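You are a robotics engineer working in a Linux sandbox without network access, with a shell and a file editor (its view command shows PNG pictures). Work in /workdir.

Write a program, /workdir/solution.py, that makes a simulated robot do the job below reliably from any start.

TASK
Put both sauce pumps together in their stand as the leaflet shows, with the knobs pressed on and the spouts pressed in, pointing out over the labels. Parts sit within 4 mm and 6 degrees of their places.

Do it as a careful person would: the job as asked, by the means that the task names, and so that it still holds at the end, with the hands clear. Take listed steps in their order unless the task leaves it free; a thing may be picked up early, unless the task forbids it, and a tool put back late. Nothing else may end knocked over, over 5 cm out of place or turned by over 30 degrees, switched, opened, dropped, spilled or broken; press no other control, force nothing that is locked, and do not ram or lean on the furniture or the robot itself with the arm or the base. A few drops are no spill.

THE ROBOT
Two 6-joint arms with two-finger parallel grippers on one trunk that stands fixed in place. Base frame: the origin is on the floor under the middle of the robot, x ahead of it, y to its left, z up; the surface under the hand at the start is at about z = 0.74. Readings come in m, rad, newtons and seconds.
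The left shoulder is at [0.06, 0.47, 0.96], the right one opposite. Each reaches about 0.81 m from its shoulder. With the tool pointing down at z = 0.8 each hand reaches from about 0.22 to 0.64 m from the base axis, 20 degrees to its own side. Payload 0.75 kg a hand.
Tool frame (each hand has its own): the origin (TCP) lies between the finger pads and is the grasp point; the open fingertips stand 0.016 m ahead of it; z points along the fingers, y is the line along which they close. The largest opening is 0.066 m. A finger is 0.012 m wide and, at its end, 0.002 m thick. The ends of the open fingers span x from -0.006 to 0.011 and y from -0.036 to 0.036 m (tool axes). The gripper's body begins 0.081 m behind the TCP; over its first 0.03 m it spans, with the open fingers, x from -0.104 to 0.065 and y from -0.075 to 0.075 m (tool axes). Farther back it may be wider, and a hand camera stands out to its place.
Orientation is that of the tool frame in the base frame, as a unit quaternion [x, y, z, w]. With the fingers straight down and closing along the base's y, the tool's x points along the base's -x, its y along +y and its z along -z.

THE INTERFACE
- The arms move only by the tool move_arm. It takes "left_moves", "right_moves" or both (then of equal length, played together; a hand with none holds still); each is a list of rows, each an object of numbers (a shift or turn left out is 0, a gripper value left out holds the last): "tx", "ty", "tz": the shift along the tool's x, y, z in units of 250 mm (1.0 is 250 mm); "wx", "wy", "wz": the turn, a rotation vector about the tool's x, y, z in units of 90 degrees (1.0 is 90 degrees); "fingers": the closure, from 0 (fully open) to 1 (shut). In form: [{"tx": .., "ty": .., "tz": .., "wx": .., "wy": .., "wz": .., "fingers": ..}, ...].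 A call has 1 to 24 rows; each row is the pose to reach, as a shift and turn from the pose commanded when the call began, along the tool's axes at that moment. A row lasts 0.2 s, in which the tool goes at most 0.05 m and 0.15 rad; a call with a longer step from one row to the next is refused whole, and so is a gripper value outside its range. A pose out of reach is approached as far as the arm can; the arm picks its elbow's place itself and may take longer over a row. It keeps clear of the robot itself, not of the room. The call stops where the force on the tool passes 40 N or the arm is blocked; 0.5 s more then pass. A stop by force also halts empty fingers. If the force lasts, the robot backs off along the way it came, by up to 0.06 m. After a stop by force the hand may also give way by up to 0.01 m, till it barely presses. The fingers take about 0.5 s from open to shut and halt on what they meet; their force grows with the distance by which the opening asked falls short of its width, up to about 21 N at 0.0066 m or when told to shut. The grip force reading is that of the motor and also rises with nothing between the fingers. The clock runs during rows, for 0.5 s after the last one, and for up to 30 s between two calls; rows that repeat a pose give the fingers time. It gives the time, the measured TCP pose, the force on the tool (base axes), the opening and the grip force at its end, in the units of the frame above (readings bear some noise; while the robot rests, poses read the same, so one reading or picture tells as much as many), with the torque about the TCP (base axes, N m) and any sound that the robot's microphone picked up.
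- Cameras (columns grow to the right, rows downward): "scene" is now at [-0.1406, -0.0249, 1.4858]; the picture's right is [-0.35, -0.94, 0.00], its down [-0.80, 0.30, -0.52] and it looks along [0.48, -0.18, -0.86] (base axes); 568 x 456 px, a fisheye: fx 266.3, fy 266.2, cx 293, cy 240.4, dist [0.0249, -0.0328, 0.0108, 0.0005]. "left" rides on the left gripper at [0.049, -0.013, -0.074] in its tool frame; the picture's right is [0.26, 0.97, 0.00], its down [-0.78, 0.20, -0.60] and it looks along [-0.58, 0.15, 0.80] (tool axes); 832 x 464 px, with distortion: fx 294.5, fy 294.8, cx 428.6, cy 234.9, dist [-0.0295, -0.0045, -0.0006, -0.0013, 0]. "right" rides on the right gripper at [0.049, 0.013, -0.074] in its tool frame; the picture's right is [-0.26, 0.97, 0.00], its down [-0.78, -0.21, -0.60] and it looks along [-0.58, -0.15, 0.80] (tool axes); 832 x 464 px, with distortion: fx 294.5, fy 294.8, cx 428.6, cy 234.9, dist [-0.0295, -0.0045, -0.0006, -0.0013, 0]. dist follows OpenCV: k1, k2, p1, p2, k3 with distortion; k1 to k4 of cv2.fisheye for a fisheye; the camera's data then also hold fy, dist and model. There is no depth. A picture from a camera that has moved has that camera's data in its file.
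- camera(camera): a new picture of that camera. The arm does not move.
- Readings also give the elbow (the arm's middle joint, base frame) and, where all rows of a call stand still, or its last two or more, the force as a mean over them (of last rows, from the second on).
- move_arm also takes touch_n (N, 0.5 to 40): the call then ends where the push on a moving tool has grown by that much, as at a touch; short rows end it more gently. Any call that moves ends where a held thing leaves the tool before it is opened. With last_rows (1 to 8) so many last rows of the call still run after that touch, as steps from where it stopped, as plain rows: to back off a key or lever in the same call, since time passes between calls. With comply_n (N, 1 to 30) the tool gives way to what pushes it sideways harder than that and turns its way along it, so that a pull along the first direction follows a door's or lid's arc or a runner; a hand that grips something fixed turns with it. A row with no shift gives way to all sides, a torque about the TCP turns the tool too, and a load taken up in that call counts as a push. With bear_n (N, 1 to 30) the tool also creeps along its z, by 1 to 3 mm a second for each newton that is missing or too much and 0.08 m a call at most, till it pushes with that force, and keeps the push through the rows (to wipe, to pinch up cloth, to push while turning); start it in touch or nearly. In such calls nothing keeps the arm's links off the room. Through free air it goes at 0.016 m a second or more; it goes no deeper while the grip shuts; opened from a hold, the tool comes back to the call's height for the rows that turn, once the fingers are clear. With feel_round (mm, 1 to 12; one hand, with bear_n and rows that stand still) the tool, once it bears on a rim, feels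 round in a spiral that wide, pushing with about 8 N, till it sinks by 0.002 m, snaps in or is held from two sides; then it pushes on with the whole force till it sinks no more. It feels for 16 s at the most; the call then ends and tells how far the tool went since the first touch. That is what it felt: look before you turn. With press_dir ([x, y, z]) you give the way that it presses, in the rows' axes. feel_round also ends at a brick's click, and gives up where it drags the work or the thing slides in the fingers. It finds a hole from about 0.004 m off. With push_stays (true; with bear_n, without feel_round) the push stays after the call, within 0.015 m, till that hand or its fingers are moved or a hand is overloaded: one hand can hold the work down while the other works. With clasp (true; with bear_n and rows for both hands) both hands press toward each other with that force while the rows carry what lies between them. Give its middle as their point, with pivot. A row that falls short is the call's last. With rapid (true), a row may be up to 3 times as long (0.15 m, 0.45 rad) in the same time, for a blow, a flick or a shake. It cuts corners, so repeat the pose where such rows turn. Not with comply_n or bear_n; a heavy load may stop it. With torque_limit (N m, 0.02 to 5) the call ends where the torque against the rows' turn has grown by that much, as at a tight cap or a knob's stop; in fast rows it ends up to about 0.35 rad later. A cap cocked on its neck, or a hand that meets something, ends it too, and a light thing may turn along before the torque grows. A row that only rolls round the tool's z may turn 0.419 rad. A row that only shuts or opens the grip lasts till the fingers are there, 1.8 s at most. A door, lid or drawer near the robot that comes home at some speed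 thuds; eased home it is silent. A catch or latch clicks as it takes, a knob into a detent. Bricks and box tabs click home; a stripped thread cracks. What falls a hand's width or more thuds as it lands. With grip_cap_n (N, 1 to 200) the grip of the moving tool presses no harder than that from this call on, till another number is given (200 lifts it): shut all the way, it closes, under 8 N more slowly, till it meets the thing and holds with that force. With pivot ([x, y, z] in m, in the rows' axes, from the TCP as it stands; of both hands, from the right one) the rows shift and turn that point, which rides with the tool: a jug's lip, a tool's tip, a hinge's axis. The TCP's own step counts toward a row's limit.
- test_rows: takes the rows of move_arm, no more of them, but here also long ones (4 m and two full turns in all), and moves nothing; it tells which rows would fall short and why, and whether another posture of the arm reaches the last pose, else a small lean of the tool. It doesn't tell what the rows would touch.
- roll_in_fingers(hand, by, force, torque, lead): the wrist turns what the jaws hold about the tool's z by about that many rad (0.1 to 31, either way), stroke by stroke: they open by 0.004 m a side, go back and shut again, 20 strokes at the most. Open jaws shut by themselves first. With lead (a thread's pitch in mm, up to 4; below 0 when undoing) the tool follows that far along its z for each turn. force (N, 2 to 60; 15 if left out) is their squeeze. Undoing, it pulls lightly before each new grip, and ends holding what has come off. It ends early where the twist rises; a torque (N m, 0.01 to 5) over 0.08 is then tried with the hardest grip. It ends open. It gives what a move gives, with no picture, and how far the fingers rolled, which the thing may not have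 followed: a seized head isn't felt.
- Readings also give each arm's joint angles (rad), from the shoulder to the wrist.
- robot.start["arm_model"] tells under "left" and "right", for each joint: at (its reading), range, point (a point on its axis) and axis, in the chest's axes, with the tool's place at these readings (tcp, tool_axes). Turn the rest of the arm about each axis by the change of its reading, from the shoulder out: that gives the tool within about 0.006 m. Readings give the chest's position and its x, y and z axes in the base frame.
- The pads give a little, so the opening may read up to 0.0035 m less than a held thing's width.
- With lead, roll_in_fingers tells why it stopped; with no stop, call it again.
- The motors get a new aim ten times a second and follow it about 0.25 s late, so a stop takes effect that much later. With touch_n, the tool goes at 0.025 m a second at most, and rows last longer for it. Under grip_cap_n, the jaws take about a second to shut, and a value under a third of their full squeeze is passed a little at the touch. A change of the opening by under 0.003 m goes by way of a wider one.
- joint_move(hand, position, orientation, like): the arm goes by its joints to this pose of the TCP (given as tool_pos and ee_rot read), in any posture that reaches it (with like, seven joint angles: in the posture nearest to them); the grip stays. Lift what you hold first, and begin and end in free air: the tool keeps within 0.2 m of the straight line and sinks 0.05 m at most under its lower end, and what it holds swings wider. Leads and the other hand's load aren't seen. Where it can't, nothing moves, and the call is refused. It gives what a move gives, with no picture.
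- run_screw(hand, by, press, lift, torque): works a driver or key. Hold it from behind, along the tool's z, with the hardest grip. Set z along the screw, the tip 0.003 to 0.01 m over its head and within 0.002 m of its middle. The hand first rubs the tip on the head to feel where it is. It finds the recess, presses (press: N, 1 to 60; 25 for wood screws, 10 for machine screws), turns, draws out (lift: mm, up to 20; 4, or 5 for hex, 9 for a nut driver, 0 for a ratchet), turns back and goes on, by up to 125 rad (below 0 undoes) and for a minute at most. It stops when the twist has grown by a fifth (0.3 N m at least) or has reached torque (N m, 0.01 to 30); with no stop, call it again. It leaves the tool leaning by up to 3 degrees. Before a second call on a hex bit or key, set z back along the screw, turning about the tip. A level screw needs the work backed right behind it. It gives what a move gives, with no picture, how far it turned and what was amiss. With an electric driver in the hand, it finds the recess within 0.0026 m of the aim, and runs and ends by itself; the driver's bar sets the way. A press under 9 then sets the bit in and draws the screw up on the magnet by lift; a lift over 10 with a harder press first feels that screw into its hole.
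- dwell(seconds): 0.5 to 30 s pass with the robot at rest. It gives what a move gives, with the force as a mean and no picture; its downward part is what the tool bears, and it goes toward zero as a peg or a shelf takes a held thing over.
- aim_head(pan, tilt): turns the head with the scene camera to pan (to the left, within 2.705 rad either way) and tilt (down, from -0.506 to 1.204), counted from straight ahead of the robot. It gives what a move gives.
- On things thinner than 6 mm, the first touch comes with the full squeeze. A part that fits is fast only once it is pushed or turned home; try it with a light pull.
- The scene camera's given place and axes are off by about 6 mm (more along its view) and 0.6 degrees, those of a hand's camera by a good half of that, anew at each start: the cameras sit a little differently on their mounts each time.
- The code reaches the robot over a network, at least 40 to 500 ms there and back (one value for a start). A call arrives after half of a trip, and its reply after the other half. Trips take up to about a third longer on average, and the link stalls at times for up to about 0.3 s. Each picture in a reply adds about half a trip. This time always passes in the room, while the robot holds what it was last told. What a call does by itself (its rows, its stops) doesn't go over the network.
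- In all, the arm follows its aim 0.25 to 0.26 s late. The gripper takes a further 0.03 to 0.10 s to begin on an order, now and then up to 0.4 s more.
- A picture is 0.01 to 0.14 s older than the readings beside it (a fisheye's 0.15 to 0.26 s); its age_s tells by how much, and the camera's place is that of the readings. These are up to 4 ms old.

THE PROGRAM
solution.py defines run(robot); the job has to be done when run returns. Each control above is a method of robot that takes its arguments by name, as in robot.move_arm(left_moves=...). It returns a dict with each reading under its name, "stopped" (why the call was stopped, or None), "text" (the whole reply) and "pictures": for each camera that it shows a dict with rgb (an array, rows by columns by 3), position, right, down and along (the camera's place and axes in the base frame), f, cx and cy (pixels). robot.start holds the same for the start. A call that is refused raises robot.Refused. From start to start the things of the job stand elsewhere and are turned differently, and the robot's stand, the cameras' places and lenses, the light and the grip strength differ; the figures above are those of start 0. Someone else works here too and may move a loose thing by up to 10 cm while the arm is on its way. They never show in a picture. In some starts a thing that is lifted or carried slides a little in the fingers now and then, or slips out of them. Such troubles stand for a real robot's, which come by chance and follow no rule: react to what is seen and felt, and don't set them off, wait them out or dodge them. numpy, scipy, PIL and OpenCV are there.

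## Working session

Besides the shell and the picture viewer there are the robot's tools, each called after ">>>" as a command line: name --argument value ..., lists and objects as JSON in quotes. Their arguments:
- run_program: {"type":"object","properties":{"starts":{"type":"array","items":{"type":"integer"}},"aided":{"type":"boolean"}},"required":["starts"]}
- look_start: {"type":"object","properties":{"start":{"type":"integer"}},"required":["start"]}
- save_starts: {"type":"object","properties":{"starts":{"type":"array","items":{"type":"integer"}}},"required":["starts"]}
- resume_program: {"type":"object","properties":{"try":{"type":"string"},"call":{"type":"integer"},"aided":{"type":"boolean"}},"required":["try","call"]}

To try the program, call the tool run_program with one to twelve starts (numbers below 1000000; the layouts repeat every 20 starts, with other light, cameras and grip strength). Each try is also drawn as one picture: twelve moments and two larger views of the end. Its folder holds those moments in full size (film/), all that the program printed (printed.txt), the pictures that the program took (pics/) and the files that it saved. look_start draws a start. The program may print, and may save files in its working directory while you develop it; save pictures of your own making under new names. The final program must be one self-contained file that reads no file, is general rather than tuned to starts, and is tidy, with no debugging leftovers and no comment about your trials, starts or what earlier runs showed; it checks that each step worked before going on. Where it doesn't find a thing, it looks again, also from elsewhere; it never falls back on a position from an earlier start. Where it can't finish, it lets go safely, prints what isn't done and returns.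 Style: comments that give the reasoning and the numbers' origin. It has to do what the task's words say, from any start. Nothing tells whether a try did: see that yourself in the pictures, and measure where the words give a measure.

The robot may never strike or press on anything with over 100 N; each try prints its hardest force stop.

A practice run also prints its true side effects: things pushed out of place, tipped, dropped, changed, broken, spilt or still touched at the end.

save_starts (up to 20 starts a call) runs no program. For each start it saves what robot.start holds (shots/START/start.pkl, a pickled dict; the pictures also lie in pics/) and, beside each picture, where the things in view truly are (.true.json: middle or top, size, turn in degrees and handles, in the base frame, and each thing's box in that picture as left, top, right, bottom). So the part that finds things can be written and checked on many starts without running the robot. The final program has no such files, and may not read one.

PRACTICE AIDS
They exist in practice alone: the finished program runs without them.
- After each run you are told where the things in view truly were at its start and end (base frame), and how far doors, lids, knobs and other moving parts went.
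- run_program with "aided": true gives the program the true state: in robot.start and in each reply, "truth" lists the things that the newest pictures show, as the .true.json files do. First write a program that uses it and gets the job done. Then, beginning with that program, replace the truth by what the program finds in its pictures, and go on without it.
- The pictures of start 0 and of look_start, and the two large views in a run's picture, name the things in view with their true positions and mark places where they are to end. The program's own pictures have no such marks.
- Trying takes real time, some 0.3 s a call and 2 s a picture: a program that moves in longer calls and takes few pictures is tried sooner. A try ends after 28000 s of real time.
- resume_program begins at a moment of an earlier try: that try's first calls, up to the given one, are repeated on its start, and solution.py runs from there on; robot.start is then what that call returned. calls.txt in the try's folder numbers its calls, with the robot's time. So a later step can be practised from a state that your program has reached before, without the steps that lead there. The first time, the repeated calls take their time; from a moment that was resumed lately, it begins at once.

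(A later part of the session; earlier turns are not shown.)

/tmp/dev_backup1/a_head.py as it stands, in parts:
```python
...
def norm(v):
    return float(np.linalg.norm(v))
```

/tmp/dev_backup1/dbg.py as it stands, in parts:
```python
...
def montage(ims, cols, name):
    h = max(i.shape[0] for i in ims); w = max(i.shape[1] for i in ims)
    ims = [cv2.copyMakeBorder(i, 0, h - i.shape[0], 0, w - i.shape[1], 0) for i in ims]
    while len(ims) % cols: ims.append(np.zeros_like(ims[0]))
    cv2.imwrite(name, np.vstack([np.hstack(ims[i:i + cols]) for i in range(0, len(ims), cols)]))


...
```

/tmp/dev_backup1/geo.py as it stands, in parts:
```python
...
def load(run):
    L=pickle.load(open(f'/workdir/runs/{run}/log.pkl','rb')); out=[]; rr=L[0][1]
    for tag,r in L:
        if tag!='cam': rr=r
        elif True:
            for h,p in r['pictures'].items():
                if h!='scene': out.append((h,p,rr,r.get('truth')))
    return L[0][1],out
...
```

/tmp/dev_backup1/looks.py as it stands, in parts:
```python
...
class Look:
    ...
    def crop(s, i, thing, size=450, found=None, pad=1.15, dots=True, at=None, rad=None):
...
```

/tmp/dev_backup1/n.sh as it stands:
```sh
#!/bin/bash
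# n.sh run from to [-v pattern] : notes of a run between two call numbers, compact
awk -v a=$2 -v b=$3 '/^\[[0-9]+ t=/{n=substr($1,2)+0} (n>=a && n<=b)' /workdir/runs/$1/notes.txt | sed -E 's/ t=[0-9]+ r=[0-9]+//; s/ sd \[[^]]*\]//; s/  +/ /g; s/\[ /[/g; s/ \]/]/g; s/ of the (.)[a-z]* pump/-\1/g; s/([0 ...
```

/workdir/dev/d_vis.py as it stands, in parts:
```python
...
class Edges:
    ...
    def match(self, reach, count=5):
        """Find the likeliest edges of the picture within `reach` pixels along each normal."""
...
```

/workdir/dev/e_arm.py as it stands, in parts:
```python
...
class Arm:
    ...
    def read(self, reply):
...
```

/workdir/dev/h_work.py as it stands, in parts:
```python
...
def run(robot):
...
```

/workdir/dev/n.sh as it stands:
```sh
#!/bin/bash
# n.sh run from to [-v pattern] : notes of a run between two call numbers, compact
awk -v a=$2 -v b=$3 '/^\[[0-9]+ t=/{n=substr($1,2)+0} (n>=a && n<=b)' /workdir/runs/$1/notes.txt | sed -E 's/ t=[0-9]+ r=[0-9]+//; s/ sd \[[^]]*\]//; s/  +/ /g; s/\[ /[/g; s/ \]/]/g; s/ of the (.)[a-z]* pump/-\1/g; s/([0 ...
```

```bash
cd /workdir; for s in 0 1 2 5 6 7 8 9; do echo "== $s"; dev/n.sh 012_start$s 0 9999 | grep -E 'TROUBLE|hunt|=====|making|thud|stopped|cpu' | cut -c1-150 | awk '/=====/{h=$0;next}{if(h)print h; h=""; print}' | head -24; done
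```

```text
== 0
[4] hunt stand 21 trials [0.5 0.5 0.5 0.5 0.3 0.3 0.4 0.1] [502.5 -58.7 740.] [0. -18.7]
[20] TROUBLE 0 something is in the right hand's way
[41] ===== jar-r
[46] TROUBLE 0 the jar-r is not where it was
[50] hunt jar-r 24 trials [0.8 0.8 0.2 0.2 0.4 0.4 0.1 0.1] [598.8 329. 743.1] [0.1 175.7]
[360] ===== lid-r
[361] making room
[362] TROUBLE 0 the left hand finds no clear way
[364] ===== lid-r
[365] making room
[366] TROUBLE 1 the left hand finds no clear way
[368] ===== lid-r
[369] making room
[370] TROUBLE 2 the left hand finds no clear way
[372] ===== lid-r
[373] making room
[374] TROUBLE 3 the left hand finds no clear way
[376] ===== lid-r
[377] making room
[378] TROUBLE 4 the left hand finds no clear way
[380] ===== lid-r
[381] making room
[382] TROUBLE 5 the left hand finds no clear way
[382] cpu 210
== 1
[4] hunt stand 21 trials [0.5 0.6 0.6 0.4 0.5 0.3 0.2 0.2] [545.3 -36.2 740.] [0. 6.1]
[489] ===== knob-y
[514] cpu 263
== 2
[4] hunt stand 21 trials [0.5 0.5 0.5 0.5 0.5 0.2 0.3 0.1] [562.8 -54.1 740.] [0. 12.8]
[220] ===== ball-y
[241] !!! heard: thud
[516] ===== knob-y
[543] cpu 277
== 5
[4] hunt stand 21 trials [0.5 0.5 0.5 0.5 0.5 0.2 0.3 0.1] [599.6 -34.2 740.] [0. 13.5]
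[176] ===== ball-r
[195] !!! heard: thud
[387] ===== lid-y
[392] TROUBLE 0 the lid-y is not where it was
[397] hunt lid-y 24 trials [0.3 0.2 0.2 0.1 0.1 0.1 0.1 0.1] [523.0 -352.1 743.9] [0.8 178.7]
[399] hunt lid-y 24 trials [0.1 0.2 0.1 0.1 0.1 0.1 0.1 0.1] [522.8 -351.2 743.4] [1.9 -178.3]
[401] hunt lid-y 216 trials [0.8 0.7 0.4 0.6 0.3 0.5 0.4 0.3] [572.1 -352.9 743.9] [0.5 -0.7]
[438] ===== spout-r
[449] TROUBLE 0 the spout-r is not where it was
[449] hunt spout-r 13 trials [0.1 0.1 0.1 0.1 0.1 0.1 0.2 0.1] [374.8 11.9 907.2] [7.7 0.3]
[451] TROUBLE 1 the spout-r is not to be found
[451] hunt spout-r 13 trials [0.1 0.1 0.1 0.1 0.1 0.1 0.1 0.1] [374.3 12.6 904.8] [12.3 0.7]
[453] TROUBLE 2 the spout-r is not to be found
[453] hunt spout-r 13 trials [0.1 0.1 0.2 0.1 0.0 0.1 0.1 0.1] [375.4 11.4 906.7] [7.9 0.2]
[455] TROUBLE 3 the spout-r is not to be found
[455] hunt spout-r 13 trials [0.1 0.1 0.0 0.1 0.1 0.1 0.0 0.0] [357.9 16.3 878.6] [20.9 1.4]
[457] TROUBLE 4 the spout-r is not to be found
[457] hunt spout-r 13 trials [0.1 0.1 0.1 0.2 0.1 0.1 0.0 0.1] [376.0 10.7 909.5] [7.8 0.5]
[459] TROUBLE 5 the spout-r is not to be found
[459] cpu 288
== 6
[4] hunt stand 21 trials [0.5 0.5 0.5 0.5 0.4 0.2 0.3 0.2] [574.7 -44.0 740.] [0. -6.7]
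[65] ===== jar-y
[68] TROUBLE 0 the jar-y is not where it was
[72] hunt jar-y 24 trials [0.6 0.6 0.2 0.2 0.2 0.2 0.2 0.1] [634.8 -370.9 744.2] [0.2 -178.3]
[506] ===== knob-y
[532] cpu 273
== 7
[4] hunt stand 21 trials [0.5 0.5 0.5 0.5 0.5 0.1 0.1 0.1] [600.9 -27.0 740.] [0. 0.9]
[20] TROUBLE 0 something is in the right hand's way
[27] TROUBLE 1 the stand is not where it was
[32] hunt stand 21 trials [0.5 0.6 0.5 0.5 0.4 0.2 0.2 0.2] [533.8 -3.1 740.] [0. -2.7]
[34] hunt stand 5 trials [0.6 0.6 0.6 0.2 0.2] [532.5 -4.3 740.] [0. -2.3]
[34] making room
[518] ===== knob-y
[543] cpu 276
== 8
[4] hunt stand 21 trials [0.5 0.5 0.5 0.5 0.3 0.3 0.2 0.1] [512.9 -17.6 740.] [0. -3.4]
[194] ===== ball-y
[214] !!! heard: thud
[368] ===== lid-y
[438] TROUBLE 0 the lid-y does not enter the jar-y
[440] ===== lid-y
[441] making room
[442] TROUBLE 1 the right hand finds no clear way
[444] ===== lid-y
[445] making room
[446] TROUBLE 2 the right hand finds no clear way
[448] ===== lid-y
[449] making room
[450] TROUBLE 3 the right hand finds no clear way
[452] ===== lid-y
[453] making room
[454] TROUBLE 4 the right hand finds no clear way
[456] ===== lid-y
[457] making room
[458] TROUBLE 5 the right hand finds no clear way
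[458] cpu 244
== 9
[4] hunt stand 21 trials [0.6 0.5 0.6 0.5 0.5 0.3 0.2 0.1] [585.5 -43.6 740.] [0. 12.2]
[18] TROUBLE 0 the stand is not where it was
[23] hunt stand 21 trials [0.6 0.6 0.5 0.5 0.5 0.5 0.2 0.2] [656.9 -60.7 740.] [0. 10.1]
[25] hunt stand 5 trials [0.6 0.6 0.6 0.6 0.2] [659.0 -61.4 740.] [0. 9.1]
[34] TROUBLE 1 the stand is not where it was
[39] hunt stand 21 trials [0.5 0.6 0.6 0.5 0.3 0.4 0.2 0.2] [656.7 -60.8 740.] [0. 10.4]
[41] hunt stand 5 trials [0.7 0.7 0.7 0.6 0.2] [657.9 -60.8 740.] [0. 9.3]
[50] TROUBLE 2 the stand is not where it was
[55] hunt stand 21 trials [0.6 0.6 0.6 0.5 0.5 0.3 0.2 0.2] [655.7 -60.9 740.] [0. 10.9]
[57] hunt stand 5 trials [0.7 0.7 0.6 0.6 0.2] [657.8 -60.9 740.] [0. 9.3]
[66] TROUBLE 3 the stand is not where it was
[71] hunt stand 21 trials [0.6 0.6 0.6 0.5 0.5 0.3 0.2 0.1] [656.3 -60.9 740.] [0. 10.3]
[73] hunt stand 5 trials [0.7 0.7 0.7 0.4 0.2] [658.0 -61.2 740.] [0. 9.5]
[82] TROUBLE 4 the stand is not where it was
[87] hunt stand 21 trials [0.6 0.6 0.6 0.6 0.4 0.3 0.2 0.2] [656.8 -61. 740.] [0. 10.7]
[89] hunt stand 5 trials [0.7 0.7 0.7 0.6 0.2] [657.9 -61.2 740.] [0. 9.6]
[98] TROUBLE 5 the stand is not where it was
[98] cpu 85
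```

```bash
cd /workdir; F='hand  *\[|File|\^|~|Traceback|raise|return|^ +[a-z]|^$|truth|all'; dev/n.sh 012_start0 14 50 "$F" | cut -c1-170 | head -40; echo; dev/n.sh 012_start7 14 34 "$F" | cut -c1-170 | head -30; echo; dev/n.sh 012_start9 25 34 "$F" | cut -c1-170
```

```text
[14] stand off [-104.8 11.8 0. -0. 0. 16.6]
[16] stand [0.6 0.0 -0.0 0. 0. -0.1] [0.7 258.]
[16] needed stand [0.7 258.]
[18] needed stand [0.5 213.8]
[19] reach [1.4 2.9 8.6]
[20] TROUBLE 0 something is in the right hand's way
<run_path>.Trouble: something is in the right hand's way
[23] stand off [-105.4 11.7 0.0 -0. -0. 16.7]
[25] stand [0.3 0.3 -0.0 0. 0. -0.0] [0.7 259.0]
[25] needed stand [0.7 259.0]
[27] needed stand [0.5 210.1]
[28] reach [-0.4 0.3 0.2]
[29] gap 0.0418
[30] pull [-88.0 7.4 0.4 -0.0 -0.0 12.6] [16.9, 3.7, -11.6] [103.2 -25.3 -6.9 25.9 8.2 -10.4]
[31] pull [-69.7 1.0 0.1 0.2 0.0 8.1] [14.1, -1.9, -5.2] [100.7 -31.0 5.3 31.6 -2.4 -19.7]
[32] pull [-44.9 -4.3 -0.4 -0.0 -0.0 1.9] [14.2, 1.0, -7.6] [91.6 -25.7 -2.6 25.4 4.4 -4.6]
[33] pull [-21.8 -5.3 -0.5 -0.1 0.1 -1.3] [13.9, 3.6, -7.6] [81.3 -27.6 1.0 26.8 7.8 7.5]
[34] pull [2.8 -3.4 -1.2 -0.0 0.0 -1.5] [12.4, 2.9, -8.7] [71.8 -24.1 -2.8 24.5 9.0 26.1]
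[41] stand [4.9 1.1 -0. -0. -0. 0.5] [0.7 632.6]
[41] needed stand [0.7 632.6]
[41] saved state
[41] ===== jar-r
[41] plan left lean 15.0 [-0.3 1.0 0.7 0.0 1.0 -0.3] [-1.0 1.0 0.8 0.2 1.1 -1.1]
[44] jar-r [0.1 0.1 -0. -0. 0. -0.1] [0.7 324.5]
[44] needed jar-r [0.7 324.5]
[46] jar-r [0.4 -0.2 -0. 0. 0. -0.0] [0.0 349.2]
[46] needed jar-r [0.0 349.2]
[46] TROUBLE 0 the jar-r is not where it was
<run_path>.Missing: the jar-r is not where it was
[50] needed
[50] hunt jar-r 24 trials [0.8 0.8 0.2 0.2 0.4 0.4 0.1 0.1] [598.8 329. 743.1] [0.1 175.7]
[50] ===== jar-r
[50] plan left lean 15.0 [-0.2 0.8 1.1 0.0 0.8 -0.2] [-1.0 1.0 0.8 0.2 1.1 -1.1]

[14] stand off [-203.5 0.0 0. 0. 0. 0.7]
[16] stand [-0.7 0.4 0. -0. -0. -0.1] [0.7 149.3]
[16] needed stand [0.7 149.3]
[18] needed stand [0.2 133.2]
[19] reach [-5.9 -1.4 -12.7]
[20] TROUBLE 0 something is in the right hand's way
<run_path>.Trouble: something is in the right hand's way
[23] stand off [-202.8 -0.3 -0. 0. 0.0 0.8]
[25] stand [11.4 -0.1 0. -0. -0. 1.2] [0.2 166.8]
[25] needed stand [0.2 166.8]
[27] needed stand [0.0 136.]
[27] TROUBLE 1 the stand is not where it was
<run_path>.Missing: the stand is not where it was
[32] hunt stand 21 trials [0.5 0.6 0.5 0.5 0.4 0.2 0.2 0.2] [533.8 -3.1 740.] [0. -2.7]
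[34] hunt stand 5 trials [0.6 0.6 0.6 0.2 0.2] [532.5 -4.3 740.] [0. -2.3]
[34] stand off [-132.5 -24.0 0. 0. 0. 2.3]
[34] making room

[25] hunt stand 5 trials [0.6 0.6 0.6 0.6 0.2] [659.0 -61.4 740.] [0. 9.1]
[25] stand off [-259.0 0.2 -0. -0. 0. -9.1]
[27] stand [-2.0 -0.2 0. 0. -0. -0.2] [0.8 146.4]
[27] needed stand [0.8 146.4]
[29] needed stand [0.7 132.1]
[30] reach [0.1 0.1 1.0]
[31] gap 0.0515
[34] TROUBLE 1 the stand is not where it was
<run_path>.Missing: the stand is not where it was
```

```bash
cd /workdir; cat > /tmp/st.py <<'E'
import re,sys,glob,numpy as np
np.set_printoptions(precision=2,suppress=True,linewidth=200)
def nums(s): return np.array([float(x) for x in re.findall(r'-?\d+\.?\d*(?:e-?\d+)?',s)])
R=[];D=[];need={};tries={};placed={};seen={}
for f in sorted(sum([glob.glob(f'/workdir/runs/{r}_*/notes.txt') for r in sys.argv[1:]],[])):
    kind='stand'
    for l in open(f):
        m=re.match(r'\[(\d+) t=\d+ r=\d+\] *(.*)',l)
        if not m: continue
        b=m[2]; tag=f.split('/')[3][:3]+':'+f.split('/')[3][9:]+':'+m[1]
        if b.startswith('====='): kind=b.split()[1]; tries.setdefault(kind,[]).append(0); phase='take'
        if b.startswith('lifted'): phase='fit'
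        if b.startswith('above seat'): phase='insp'; seen.setdefault(kind,[]).append(nums(b))
        if b.startswith('reach'): R.append(nums(b))
        if b.startswith('down 7.0'): v=nums(b); D.append(v[1:4]-[0,0,7]); tries[kind][-1]+=1
        if b.startswith('placed'): placed.setdefault(kind,[]).append(nums(b))
        if b.startswith('needed'):
            for n,v in re.findall(r'(\w+)(?: of the \w+ pump)? \[([^\]]*)\]',b): need.setdefault((kind if n!='stand' else '*',phase if kind!='stand' else '-',n),[]).append((*nums(v),tag))
R=np.array(R);D=np.array(D)
for n,A in(('reach',R),('hover',D)): print(n,len(A),'mean',A.mean(0),'p68',np.percentile(abs(A),68,axis=0),'p95',np.percentile(abs(A),95,axis=0),'max',abs(A).max(0))
print('hovers',{k:np.bincount(v).tolist() for k,v in tries.items()})
for k,v in placed.items(): print('placed',k,'mean',np.mean(v,0),'max',np.abs(v).max(0))
for k,v in need.items():
    v=sorted(v); print(k,len(v),'med %.2f w %.0f minw %.0f'%(np.median([x[0] for x in v]),np.median([x[1] for x in v]),min(x[1] for x in v)),' '.join('%.2f@%s'%(x[0],x[2]) for x in v[:4]))
E
python /tmp/st.py 012
```

```text
reach 118 mean [-0.09  0.14 -0.08] p68 [0.75 0.75 0.93] p95 [1.45 1.45 1.51] max [ 5.96  2.93 12.72]
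hover 139 mean [ 0.18 -0.07 -0.27] p68 [0.72 0.92 1.05] p95 [1.47 1.74 2.43] max [2.38 2.22 4.26]
hovers {'jar': [2, 13, 1], 'barrel': [0, 0, 13, 1], 'ball': [0, 11, 2, 0, 1], 'spring': [0, 12, 2], 'piston': [0, 13, 1], 'lid': [12, 0, 11, 0, 0, 0, 0, 1], 'spout': [1, 8], 'knob': [0, 8]}
placed jar mean [ 0.24 -0.56  0.06 -0.25  0.12 -0.02] max [1.07 1.53 0.84 0.6  0.43 0.44]
placed barrel mean [-0.23  0.11  0.34  0.05  0.07  0.  ] max [0.64 0.59 0.74 0.46 0.27 0.  ]
placed piston mean [-0.21 -0.02 -0.15  0.01 -0.32  0.  ] max [1.05 0.48 0.46 0.46 0.83 0.  ]
placed lid mean [ 0.1   0.06  0.45  0.39 -0.14 -0.01] max [0.83 1.05 0.9  1.24 0.46 0.79]
placed spout mean [ 0.05 -0.06  0.24 -0.02 -0.29  0.16] max [0.53 0.62 0.8  0.89 1.62 1.04]
placed knob mean [-0.01 -0.12  0.58  0.04 -0.07  0.  ] max [0.53 0.97 0.77 1.2  0.33 0.  ]
('*', '-', 'stand') 39 med 0.75 w 182 minw 130 0.06@012:9:18 0.09@012:7:27 0.22@012:7:18 0.29@012:7:25
('jar', 'take', 'jar') 31 med 0.77 w 333 minw 259 0.01@012:0:46 0.07@012:6:68 0.70@012:5:43 0.71@012:2:41
('*', 'fit', 'stand') 401 med 0.71 w 133 minw 27 0.40@012:1:118 0.43@012:1:125 0.45@012:5:81 0.45@012:5:81
('jar', 'fit', 'jar') 44 med 0.71 w 444 minw 360 0.66@012:8:86 0.68@012:5:60 0.68@012:7:80 0.68@012:1:58
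('*', 'insp', 'stand') 97 med 0.68 w 188 minw 46 0.31@012:5:265 0.32@012:5:199 0.36@012:1:244 0.37@012:1:195
('jar', 'insp', 'jar') 14 med 0.84 w 259 minw 235 0.81@012:8:64 0.82@012:8:93 0.82@012:0:78 0.82@012:6:65
('barrel', 'take', 'barrel') 28 med 0.60 w 162 minw 120 0.39@012:5:99 0.46@012:5:101 0.49@012:8:96 0.51@012:0:153
('barrel', 'fit', 'barrel') 72 med 0.81 w 265 minw 101 0.70@012:5:122 0.72@012:6:135 0.72@012:7:154 0.72@012:8:158
('barrel', 'fit', 'jar') 72 med 0.80 w 282 minw 196 0.62@012:7:203 0.67@012:1:165 0.68@012:0:184 0.68@012:6:184
('barrel', 'insp', 'barrel') 14 med 0.82 w 84 minw 80 0.79@012:2:135 0.80@012:5:136 0.80@012:6:190 0.80@012:7:168
('ball', 'take', 'ball') 28 med 1.00 w 20 minw 3 0.99@012:8:197 0.99@012:1:198 0.99@012:7:235 0.99@012:1:175
('ball', 'fit', 'ball') 50 med 0.80 w 34 minw 29 0.55@012:0:229 0.58@012:8:182 0.59@012:1:214 0.60@012:0:233
('ball', 'fit', 'barrel') 50 med 0.74 w 133 minw 115 0.61@012:7:227 0.62@012:7:251 0.63@012:7:247 0.64@012:8:213
('ball', 'insp', 'barrel') 14 med 0.65 w 122 minw 115 0.50@012:2:220 0.53@012:0:214 0.56@012:5:199 0.60@012:0:238
('spring', 'take', 'spring') 28 med 0.57 w 160 minw 125 0.52@012:1:249 0.53@012:0:241 0.53@012:0:279 0.53@012:5:235
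('spring', 'fit', 'spring') 46 med 0.45 w 292 minw 210 0.32@012:2:286 0.33@012:0:288 0.33@012:0:253 0.34@012:7:295
('spring', 'fit', 'barrel') 46 med 0.72 w 125 minw 102 0.46@012:1:265 0.50@012:2:292 0.57@012:7:302 0.63@012:5:279
('spring', 'insp', 'barrel') 14 med 0.67 w 110 minw 102 0.29@012:8:243 0.35@012:7:307 0.37@012:6:288 0.41@012:0:274
('piston', 'take', 'piston') 28 med 0.84 w 110 minw 85 0.79@012:8:273 0.80@012:6:291 0.81@012:2:300 0.81@012:0:303
('piston', 'fit', 'piston') 42 med 0.71 w 169 minw 64 0.50@012:5:314 0.55@012:6:311 0.58@012:2:321 0.58@012:5:344
('piston', 'fit', 'barrel') 42 med 0.75 w 92 minw 63 0.67@012:1:285 0.67@012:0:345 0.68@012:1:314 0.69@012:8:315
('piston', 'insp', 'piston') 14 med 0.71 w 92 minw 82 0.64@012:0:360 0.65@012:7:364 0.65@012:8:300 0.67@012:7:336
('lid', 'take', 'lid') 26 med 0.86 w 250 minw 214 0.05@012:5:392 0.79@012:8:334 0.80@012:1:334 0.81@012:2:362
('lid', 'fit', 'lid') 70 med 0.70 w 348 minw 267 0.40@012:1:378 0.50@012:1:381 0.56@012:8:438 0.60@012:8:433
('lid', 'fit', 'piston') 36 med 0.76 w 35 minw 12 0.56@012:7:384 0.62@012:6:360 0.63@012:2:377 0.64@012:6:367
('lid', 'fit', 'jar') 34 med 0.67 w 79 minw 16 0.26@012:8:438 0.29@012:8:433 0.35@012:8:426 0.40@012:8:423
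('lid', 'insp', 'lid') 11 med 0.79 w 258 minw 244 0.74@012:8:368 0.74@012:5:387 0.77@012:7:400 0.78@012:6:383
('spout', 'take', 'spout') 18 med 0.86 w 114 minw 86 0.78@012:6:456 0.79@012:5:441 0.81@012:6:454 0.82@012:6:426
('spout', 'fit', 'spout') 17 med 0.81 w 109 minw 78 0.08@012:5:449 0.73@012:7:478 0.73@012:6:467 0.73@012:6:463
('spout', 'fit', 'lid') 17 med 0.80 w 189 minw 178 0.67@012:6:467 0.68@012:6:463 0.74@012:7:478 0.75@012:5:449
('spout', 'insp', 'spout') 8 med 0.81 w 120 minw 108 0.78@012:6:451 0.79@012:2:462 0.79@012:2:490 0.80@012:7:466
('knob', 'take', 'knob') 16 med 0.92 w 107 minw 87 0.87@012:2:493 0.87@012:7:499 0.87@012:2:495 0.88@012:6:484
('knob', 'fit', 'knob') 16 med 0.86 w 147 minw 133 0.80@012:1:504 0.82@012:6:494 0.82@012:2:531 0.84@012:6:490
('knob', 'fit', 'piston') 16 med 0.78 w 77 minw 53 0.73@012:6:494 0.73@012:1:504 0.74@012:7:508 0.74@012:2:501
('knob', 'insp', 'knob') 8 med 0.88 w 110 minw 106 0.77@012:6:532 0.84@012:2:543 0.87@012:1:514 0.88@012:2:516
```

```bash
cd /workdir; for s in 0 1 2 5 6 7 8; do dev/n.sh 012_start$s 0 9999 | awk '/=====/{b=($3~/ball/)} b&&/above seat|thud/' | tr '\n' ' '; echo; done;  F='hand  *\[|File|\^|~|Traceback|raise|return|^ +[a-z]|^$|all'; dev/n.sh 012_start5 438 450 "$F" | cut -c1-150; dev/n.sh 012_start8 376 402 "$F|needed" | cut -c1-150
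```

```text
[209] above seat [0.6 -0.1 86.2 0.5 0.6 -0.] [233] above seat [1.9 0.8 86.9 0.3 -0.3 -0.] 
[190] above seat [0.3 0.9 84.8 0.4 0.2 -0.] [214] above seat [0.3 1.3 86.1 0.1 -0.1 -0.] 
[215] above seat [0.5 -0.1 88.1 0.3 0.4 -0.] [240] above seat [2.0 0.8 87.4 0.0 -0.0 -0.] [241] !!! heard: thud 
[194] above seat [0.9 -0.3 87.5 0.0 0.0 -0.] [195] !!! heard: thud [225] above seat [0.5 -0.2 84.5 0.2 0.3 -0.] 
[209] above seat [2.0 -0.5 88.3 -0.3 -0.3 0.] [232] above seat [2.8 -1.3 85.9 0.1 0.1 -0.] 
[227] above seat [2.3 -0.8 85.8 0.1 0.0 -0.] [251] above seat [3.4 1.0 85.8 0.2 0.0 -0.] 
[189] above seat [1.9 -1.1 87.3 -0.3 -0.3 0.] [213] above seat [1.7 0.7 85.4 0.1 -0.3 0.] [214] !!! heard: thud 
[438] lid-y [0.4 -0.1 0.5 -0.1 -0.4 0.0] [0.7 257.4]
[438] needed stand [0.7 200.9] lid-y [0.7 257.4]
[438] placed [0.4 -0.1 0.5 -0.1 -0.4 0.0]
[438] truth red jar [1 49 55] t0 z8-103; barrel [1 49 56] t0 z12-100; red piston [2 49 110] t0 z70-151; lid [2 49 108] t0 z96-121; yellow jar [1 -49 5
[438] saved state
[438] ===== spout-r
[438] plan left lean 20.0 [-0.4 1.0 0.9 0.1 0.7 -0.2] [-1.0 0.8 1.0 0.2 1. -0.9]
[441] spout-r [-0.0 -0.5 0. -0. -0. -0.2] [0.7 86.4]
[441] needed spout-r [0.7 86.4]
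[443] spout-r [-0.1 0.0 0. 0. 0. 0.3] [0.8 133.4]
[443] needed spout-r [0.8 133.4]
[444] reach [0.4 0.8 -0.7]
[444] at grasp [-0.4 -0.8 0.7 -0.2 0.1 -0.1]
[445] gap 0.0136 moved [-0.1 -0.4 1.0 -0.3 0.3 -0.0]
[446] lifted, gap 0.0136
[449] lid-r [-0.0 -0.1 -0.2 0.1 0.0 -0.0] [0.7 221.9]
[449] grip [-0.6 -0.0 -0.1 0.1 0.2 0.1] [0.0 110.]
[449] needed stand [0.6 94.9] spout-r [0.0 110.] lid-r [0.7 221.9]
[449] TROUBLE 0 the spout-r is not where it was
<run_path>.Missing: the spout-r is not where it was
[449] truth red jar [1 49 55] t0 z8-103; barrel [1 49 56] t0 z12-100; red piston [2 49 110] t0 z70-151; lid [2 49 108] t0 z96-121; yellow jar [1 -49 5
[449] hunt spout-r 13 trials [0.1 0.1 0.1 0.1 0.1 0.1 0.2 0.1] [374.8 11.9 907.2] [7.7 0.3]
[376] lifted, gap 0.0231
[379] jar-y [0.1 -0.2 0.0 -0.0 0.0 -0.3] [0.8 107.5]
[379] piston-y [-0.0 -0.0 -0. 0.1 -0.0 0.] [0.7 42.3]
[379] grip [-0.8 -0.9 0.1 0.0 0.2 -0.] [0.7 306.2]
[379] seen [-1.0 -1.2 24.8] [0.0 0.2 0.1] pad [-0.5 -0.3 22.2]
[380] down 7.0 [0.1 -0.1 7.7] [1.1 -0.2 0.7]
[382] jar-y [0.0 -0.0 -0.0 -0.0 0.0 -0.0] [0.8 107.8]
[382] piston-y [0.0 0.0 0. 0. -0.0 0.] [0.8 25.5]
[382] grip [0.0 -0.0 -0.0 -0.1 -0.0 0.1] [0.6 321.5]
[382] seen [0.0 -0.0 7.3] [-0.1 0.2 0.2] pad [-0.5 -0.3 22.2]
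[383] down 0.4 [1.4 -1.3 2.5] [1.7 2.3 -0.3]
[384] down -6.6 [0.0 -0.2 -6.1] [-0.9 -1.2 0.]
[385] down -7.0 [0.7 -0.3 -6.5] [4.7 5.6 -2.4]
[386] down -9.0 [0.4 -0.8 -6.7] [1.8 2.2 0.]
[389] jar-y [-0.0 0.0 -0.1 -0.0 0.0 0.0] [0.7 109.8]
[389] piston-y [0.0 0.0 0. 0.0 -0.0 0.] [0.7 14.8]
[389] grip [0.0 -0.0 -0.1 0.1 -0.0 -0.1] [0.6 316.9]
[389] seen [0.5 -1.2 -4.3] [-0.1 0. -0.0] pad [-0.5 -0.3 22.3]
[390] down 25.7 [0.9 -0.4 26.5] [0.2 0.3 0.3]
[391] down 7.7 [0.6 -0.9 8.7] [0. 0.2 0.4]
[392] down 7.0 [-0.2 -1.7 6.9] [-1.1 -2.4 -0.3]
[394] jar-y [0.3 -0.4 -0.2 0.1 0.0 -0.2] [0.6 81.8]
[394] grip [-0.0 -0.0 0.0 0.2 0.0 -0.1] [0.7 289.2]
[394] seen [-0.8 -0.0 7.7] [-0.6 0.4 -0.0] pad [-0.5 -0.3 22.3]
[395] down 0.7 [0.0 -1.0 2.] [4.8 5.3 -1.5]
[396] down -6.3 [1.1 0.8 -0.0] [-1.4 -2.3 7.8]
[399] jar-y [0.4 -0.0 0.0 0.0 0.1 0.0] [0.5 70.4]
[399] grip [-0.2 -0.1 -0.0 -0.6 -1.7 -2.8] [0.6 296.8]
[399] seen [0.8 0.1 1.3] [-0.6 -2.3 -3.2] pad [-0.3 -0.0 22.3]
[400] down 7.0 [0.8 -0.3 7.5] [-3.4 -2.9 -0.8]
[402] jar-y [0.3 -0.2 -0.2 0.1 0.1 -0.2] [0.5 84.8]
[402] grip [-0.2 -0.1 0.4 0.5 0.4 -0.1] [0.6 286.8]
[402] seen [-0.1 0.0 8.3] [-0.1 0.3 0.0] pad [-0.0 0.0 21.8]
```

```bash
cd /workdir; export OMP_NUM_THREADS=1; cat > /tmp/v1.py <<'E'
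exec(open('/workdir/dev/looks.py').read())
ims=[]
L=Look('012_start5',449,True)
for i in (0,1): ims.append(L.crop(i,L['spout red'],size=400,pad=2.0))
L=Look('012_start8',int(sys.argv[1]))
for i in (0,1): ims.append(L.crop(i,L['lid yellow'],size=400,pad=1.2))
for r,c,n in (('012_start0',214,'barrel red'),('012_start2',220,'barrel red'),('012_start0',274,'barrel red'),('012_start8',243,'barrel red')):
    L=Look(r,c); ims.append(L.crop(0,L[n],size=400,at=(0,0,60),rad=24,dots=False))
montage(ims,4,'/workdir/m1.png')
E
ls runs/012_start8/look03[89]* ; python /tmp/v1.py $(ls runs/012_start8/look039* | head -1 | sed -E 's/.*look0*([0-9]+).pkl/\1/')
```

```text
runs/012_start8/look0382.pkl
runs/012_start8/look0389.pkl
runs/012_start8/look0394.pkl
runs/012_start8/look0399.pkl
```

View /workdir/m1.png

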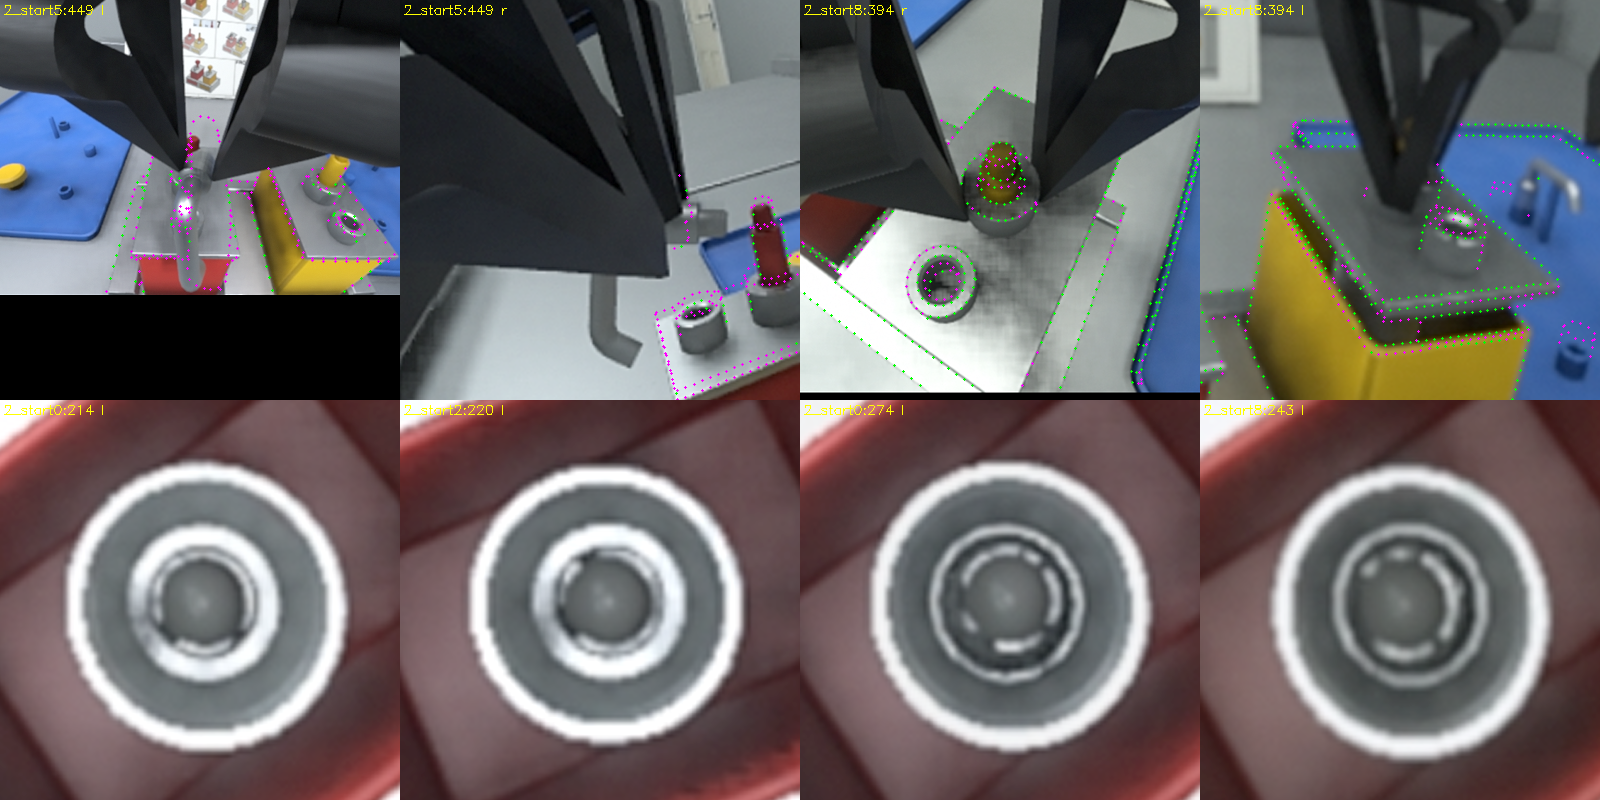

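```bash
cd /workdir; cat > /tmp/sl.py <<'E'
import re,sys,glob,numpy as np
def nums(s): return np.array([float(x) for x in re.findall(r'-?\d+\.?\d*(?:e-?\d+)?',s)])
n=0
for f in sorted(sum([glob.glob(f'/workdir/runs/{r}_*/notes.txt') for r in sys.argv[1:]],[])):
    for l in open(f):
        m=re.match(r'\[(\d+) t=\d+ r=\d+\] *(.*)',l)
        if not m: continue
        b=m[2]
        if b.startswith('====='): kind=b.split()[1]+'-'+b.split()[4][0]
        if b.startswith('lifted'): first=True; n+=1
        if b.startswith('grip'):
            v=nums(b)
            if np.linalg.norm(v[:3])>2.5 or np.linalg.norm(v[3:6])>3: print(f.split('/')[3],m[1],kind,'first' if first else 'later',v[:6].round(1),v[-2])
            first=False
print(n,'lifts')
E
python /tmp/sl.py 010 011 012 | grep -v '^011.*later' | cut -c1-110; python - <<'E'
import pickle
L=pickle.load(open('/workdir/runs/012_start5/log.pkl','rb'))
for c in L[443:449]: print(c[0],c[1],len(c[2].get('left_moves',[])),c[3]['t'],c[3]['left_tool_pos'],c[3]['left_finger_gap'],c[3]['left_grip_force'],[(t['centre'],t['tilt']) for t in c[3].get('truth',[]) if 'spout' in t['name'] and t['centre'][1]>-0.1])
E
F='hand  *\[|File|\^|~|Traceback|raise|return|^ +[a-z]|^$|all|needed|grip|jar-y'; dev/n.sh 012_start8 403 438 "$F" | cut -c1-330
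```

```text
010_start0 106 barrel-r first [-1.   2.2  0.5  0.2 -0.2  0. ] 0.52
010_start0 124 barrel-r later [-0.   2.2  1.3  3.   1.5  0.1] 0.6
010_start0 141 barrel-y first [-0.4 -3.3  2.   0.3  0.3  1. ] 0.55
010_start0 162 barrel-y later [-0.3 -0.4  0.5 -4.2  0.9  0.1] 0.53
010_start1 120 barrel-r later [-0.1 -3.2 -1.3  3.   1.1  0.1] 0.62
012_start1 75 jar-y first [ 0.2 -0.1 -2.9 -0.2  0.  -0.1] 0.73
012_start1 381 lid-y later [-0.4  0.   0.5 -0.1 -0.3 -3.3] 0.5
012_start5 250 spring-r later [ 1.4 -1.3 -1.   2.3  3.   0.1] 0.46
012_start5 260 spring-r later [ 0.9 -0.8 -0.3  2.6  2.6 -0. ] 0.53
012_start6 276 spring-y later [-0.3 -0.1  2.9  0.5 -0.2 -0. ] 0.39
012_start7 270 spring-r later [ 1.6 -1.2 -1.4  2.6  2.8 -0. ] 0.53
012_start8 126 barrel-r later [-0.2  0.   0.2  2.9  1.   0. ] 0.87
012_start8 232 spring-r later [ 1.6 -2.1 -2.   4.   2.6 -0. ] 0.46
012_start8 399 lid-y later [-0.3 -0.2 -0.  -0.6 -1.8 -2.9] 0.68
012_start8 407 lid-y later [-0.   0.   0.2 -1.   0.8 -2.7] 0.67
159 lifts
444 move_arm 6 815.9 [0.5999, 0.2158, 0.7782] 0.0286 0.0 [([0.579, 0.219, 0.77], 1)]
445 move_arm 2 816.9 [0.6002, 0.2162, 0.7785] 0.0136 33.1 [([0.579, 0.218, 0.77], 1)]
446 move_arm 6 818.8 [0.6006, 0.2169, 0.8138] 0.0136 33.0 [([0.579, 0.219, 0.806], 1)]
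447 move_arm 21 824.0 [0.3671, 0.0055, 0.9171] 0.0133 32.8 [([0.358, 0.005, 0.876], 77)]
[403] down 1.3 [0.3 -1.7 1.3] [1. 2.3 3.8]
[404] down -5.7 [1.0 -0.4 0.7] [-1.2 -1.8 11.]
[407] seen [-1.4 0.5 1.7] [-1.3 0.4 -3.0] pad [-0.0 0.1 21.7]
[408] down 7.0 [-0.0 -0.7 7.6] [3.8 4.4 -1.7]
[410] seen [-0.9 0.3 8.1] [-0.2 0.0 -1.1] pad [0.0 0.1 21.8]
[411] down 1.1 [0.3 -0.0 2.8] [-0.9 -0.1 2.3]
[412] down -5.9 [2.1 1.9 2.2] [-1.8 -0.5 11.5]
[415] seen [1.3 1.0 3.0] [-1.4 0.2 -1.8] pad [-0.0 0.2 21.8]
[416] down 7.0 [0.1 -0.4 7.5] [2.9 4.9 -0.8]
[418] seen [-1.1 0.0 7.8] [-1.1 0.0 -0.3] pad [0.1 0.1 21.7]
[419] down 0.9 [-0.5 0.0 3.7] [2. 2.1 0.8]
[420] down -6.1 [0.8 1.5 2.6] [-1.1 -0.4 9.9]
[423] seen [-0.7 0.6 3.0] [-1.3 -0.2 -0.9] pad [-0.0 0.2 21.7]
[424] down 7.0 [-1.0 0.0 6.3] [2.6 3.6 -1.9]
[426] seen [-1.5 0.3 5.8] [-0.1 -0.5 -0.2] pad [-0.0 0.1 21.8]
[427] down -1.1 [-0.6 1.0 3.1] [-3.4 -3.1 4.6]
[430] seen [-2.0 0.7 3.] [0.2 -0.6 -0.2] pad [-0.0 0.1 21.9]
[431] down 7.0 [-0.6 0.4 6.6] [-3.2 -3.5 -0.7]
[433] seen [-1.0 1.1 6.4] [-0.1 -0.0 -0.4] pad [-0.0 0.1 21.9]
[434] down -0.5 [-0.2 0.8 2.8] [-0.3 1. 8.7]
[435] down -7.0 [0.8 2.3 1.8] [-0.3 0. 12.3]
[438] seen [0.3 2.7 3.3] [-0.2 -0.4 -1.] pad [0.0 0.2 21.6]
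 Fitting(bench, arm).carry_out()
[438] truth red jar [2 50 55] t0 z8-103; barrel [1 49 56] t0 z12-100; spring [2 50 52] t0 z34-70; red piston [1 49 110] t0 z70-151; lid [1 50 108] t0 z96-121; yellow jar [1 -49 55] t0 z8-103; barrel [3 -50 57] t3 z12-101; spring [3 -49 53] t3 z34-71; yellow piston [8 -52 112] t8 z70-154; lid [9 -53 117] t2 z103-131Traceback (most recent call last):
  File "<stdin>", line 3, in <module>
KeyError: 't'
```

```bash
cd /workdir; export OMP_NUM_THREADS=1; cat > /tmp/tr.py <<'E'
import pickle,sys,numpy as np
L=pickle.load(open('/workdir/runs/%s/log.pkl'%sys.argv[1],'rb'))
for c in L[int(sys.argv[2])-1:int(sys.argv[3])]:
    T=c[3].get('truth',[]); st=[t for t in T if t['name']=='pump stand']
    if not st or c[1]!='move_arm': continue
    print(c[0],np.round(np.array(st[0]['centre'][:2])*1000),st[0]['yaw'],[(t['name'].split()[-1],(np.round((np.array(t['centre'])-st[0]['centre'])*1000)).astype(int).tolist(),t['yaw'],t['tilt']) for t in T if 'centre' in t and any(w in t['name'] for w in sys.argv[4].split(',')) and abs(t['centre'][1]-st[0]['centre'][1]-float(sys.argv[5]))<0.03 and abs(t['centre'][0]-st[0]['centre'][0])<0.08])
E
python /tmp/tr.py 012_start8 390 428 jar,lid,piston -0.05 | cut -c1-170; cat > /tmp/v1.py <<'E'
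exec(open('/workdir/dev/looks.py').read())
ims=[]
for c in (399,410,418):
    L=Look('012_start8',c)
    for i in (0,1): ims.append(L.crop(i,L['lid yellow'],size=520,pad=1.25 if i else 1.1))
montage(ims[1::2]+ims[::2],3,'/workdir/m1.png')
E
python /tmp/v1.py
```

```text
390 [391. -41.] -90.0 [('jar', [1, -49, 30], -90.0, 0), ('piston', [1, -49, 85], -120.0, 0), ('lid', [1, -50, 116], -91.0, 0)]
391 [391. -41.] -90.0 [('jar', [1, -49, 30], -90.0, 0), ('piston', [1, -49, 86], -120.0, 0), ('lid', [1, -50, 98], -91.0, 0)]
392 [391. -41.] -90.0 [('jar', [1, -49, 30], -90.0, 0), ('piston', [1, -50, 86], -120.0, 2), ('lid', [0, -51, 97], -91.0, 0)]
395 [391. -41.] -90.0 [('jar', [1, -49, 30], -90.0, 0), ('piston', [1, -51, 86], -120.0, 3), ('lid', [1, -52, 91], -91.0, 1)]
396 [391. -41.] -90.0 [('jar', [1, -49, 30], -90.0, 0), ('piston', [2, -50, 86], -120.0, 1), ('lid', [2, -51, 89], -94.0, 3)]
397 [391. -41.] -90.0 [('jar', [1, -49, 30], -90.0, 0), ('piston', [2, -50, 86], -120.0, 1), ('lid', [2, -50, 91], -94.0, 3)]
400 [391. -41.] -90.0 [('jar', [1, -49, 30], -90.0, 0), ('piston', [2, -50, 86], -120.0, 2), ('lid', [2, -51, 97], -91.0, 0)]
403 [391. -41.] -90.0 [('jar', [1, -49, 30], -90.0, 0), ('piston', [2, -52, 86], -120.0, 5), ('lid', [3, -53, 90], -91.0, 0)]
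404 [391. -41.] -90.0 [('jar', [1, -49, 30], -90.0, 0), ('piston', [3, -51, 86], -120.0, 4), ('lid', [3, -52, 90], -92.0, 1)]
405 [391. -41.] -90.0 [('jar', [1, -49, 30], -90.0, 0), ('piston', [3, -51, 86], -120.0, 4), ('lid', [3, -52, 90], -93.0, 0)]
408 [391. -41.] -90.0 [('jar', [1, -49, 30], -90.0, 0), ('piston', [3, -52, 86], -120.0, 5), ('lid', [4, -53, 96], -91.0, 1)]
411 [391. -41.] -90.0 [('jar', [1, -49, 30], -90.0, 0), ('piston', [4, -53, 86], -120.0, 6), ('lid', [5, -54, 91], -90.0, 1)]
412 [391. -41.] -90.0 [('jar', [1, -49, 30], -90.0, 0), ('piston', [5, -52, 86], -120.0, 6), ('lid', [6, -52, 90], -91.0, 0)]
413 [391. -41.] -90.0 [('jar', [1, -49, 30], -90.0, 0), ('piston', [5, -52, 86], -120.0, 6), ('lid', [6, -52, 91], -91.0, 0)]
416 [391. -41.] -90.0 [('jar', [1, -49, 30], -90.0, 0), ('piston', [4, -53, 86], -119.0, 6), ('lid', [5, -54, 96], -89.0, 1)]
419 [391. -41.] -90.0 [('jar', [1, -49, 30], -90.0, 0), ('piston', [5, -53, 86], -120.0, 7), ('lid', [5, -54, 92], -89.0, 2)]
420 [391. -41.] -90.0 [('jar', [1, -49, 30], -90.0, 0), ('piston', [5, -52, 86], -120.0, 7), ('lid', [6, -53, 90], -89.0, 0)]
421 [391. -41.] -90.0 [('jar', [1, -49, 30], -90.0, 0), ('piston', [5, -53, 86], -120.0, 7), ('lid', [6, -53, 91], -89.0, 0)]
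424 [391. -41.] -90.0 [('jar', [1, -49, 30], -90.0, 0), ('piston', [5, -53, 86], -119.0, 7), ('lid', [6, -54, 94], -88.0, 1)]
427 [391. -41.] -90.0 [('jar', [1, -49, 30], -90.0, 0), ('piston', [6, -53, 86], -119.0, 7), ('lid', [7, -54, 91], -88.0, 2)]
428 [391. -41.] -90.0 [('jar', [1, -49, 30], -90.0, 0), ('piston', [5, -53, 87], -119.0, 7), ('lid', [6, -54, 91], -88.0, 2)]
```

View /workdir/m1.png

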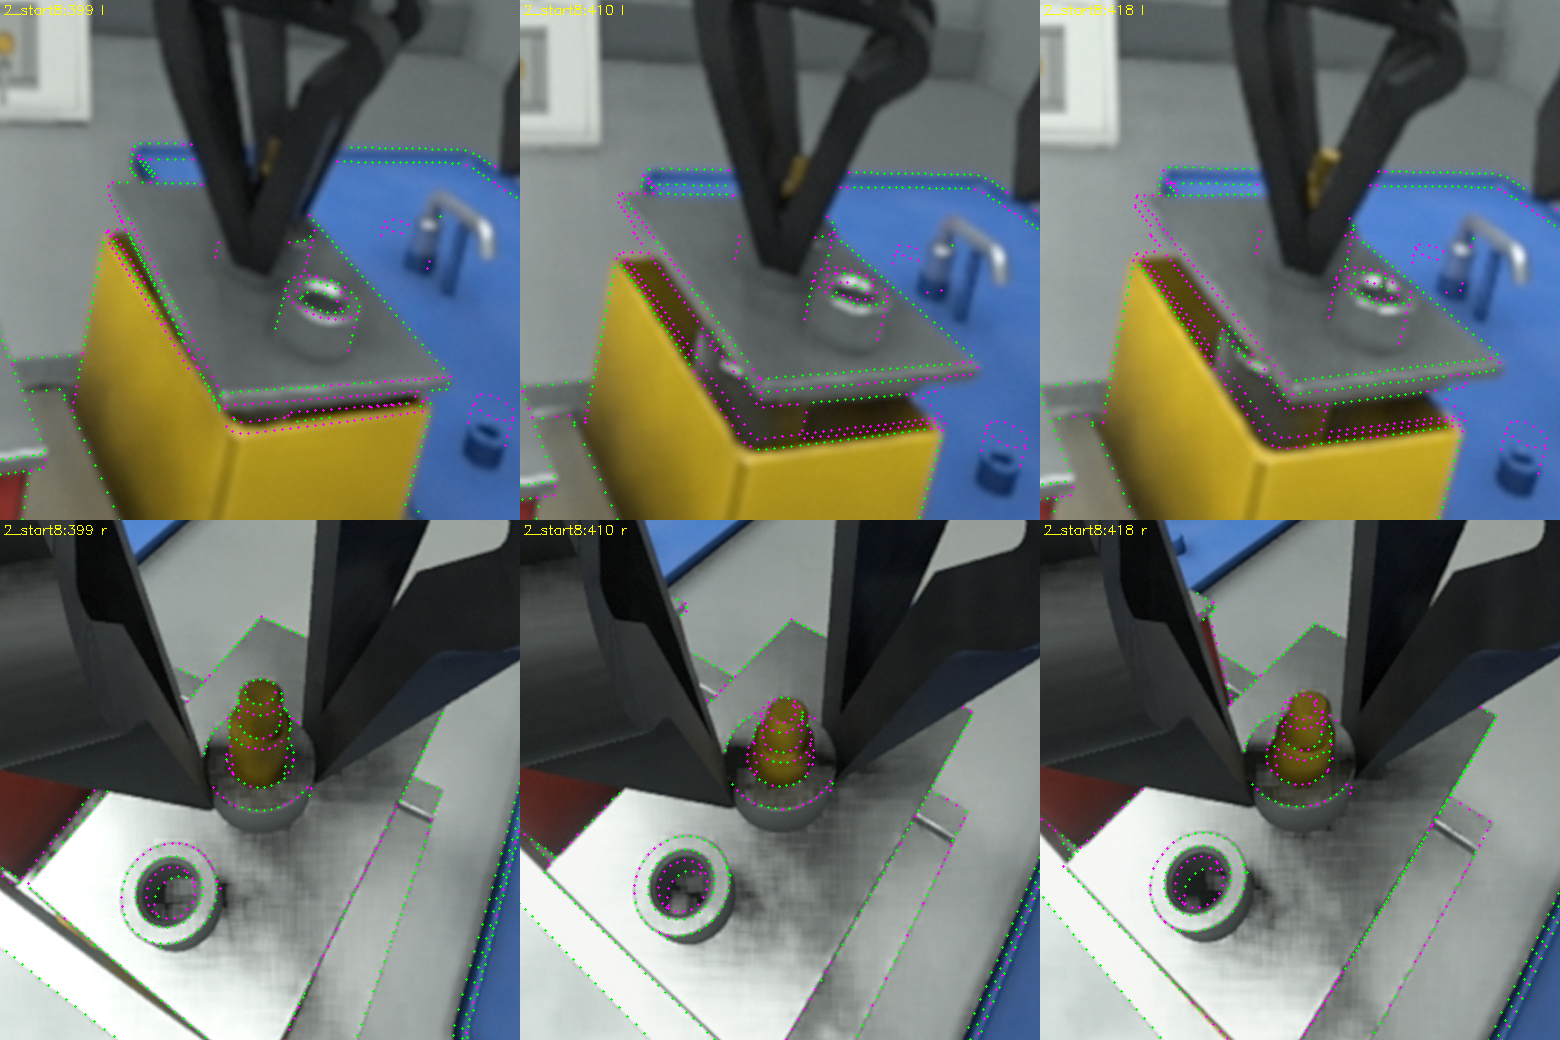

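```bash
cd /workdir; export OMP_NUM_THREADS=1; for s in 1 2 5 6 7 8; do dev/n.sh 012_start$s 0 9999 | awk -v s=$s '/=====/{b=($3~/lid/);k=$3;n=0} b&&/seen/&&n++==0{printf "%s %s %s; ",s,k,$1}'; done; cat > /tmp/v1.py <<'E'
exec(open('/workdir/dev/looks.py').read())
import re,subprocess
ims=[]
for s in (1,2,6,7):
    out=subprocess.run(f"dev/n.sh 012_start{s} 0 9999 | awk '/=====/{{b=($3~/lid/);k=$3;n=0}} b&&/seen/&&n++==0{{print k,$1}}'",shell=True,capture_output=True,text=True).stdout
    for k,c in re.findall(r'lid-(.) \[(\d+)',out):
        L=Look(f'012_start{s}',int(c)); t=L['lid '+('red' if k=='r' else 'yellow')]
        im=L.crop(1,t,size=760,pad=1.0,dots=False,at=(0,0,5)); ims.append(im[250:540])
montage(ims,2,'/workdir/m1.png')
E
python /tmp/v1.py
```

```text
1 lid-r [340]; 1 lid-y [378]; 2 lid-r [368]; 2 lid-y [405]; 5 lid-r [361]; 5 lid-y [411]; 6 lid-r [357]; 6 lid-y [396]; 7 lid-r [375]; 7 lid-y [411]; 8 lid-r [340]; 8 lid-y [379]; 
```

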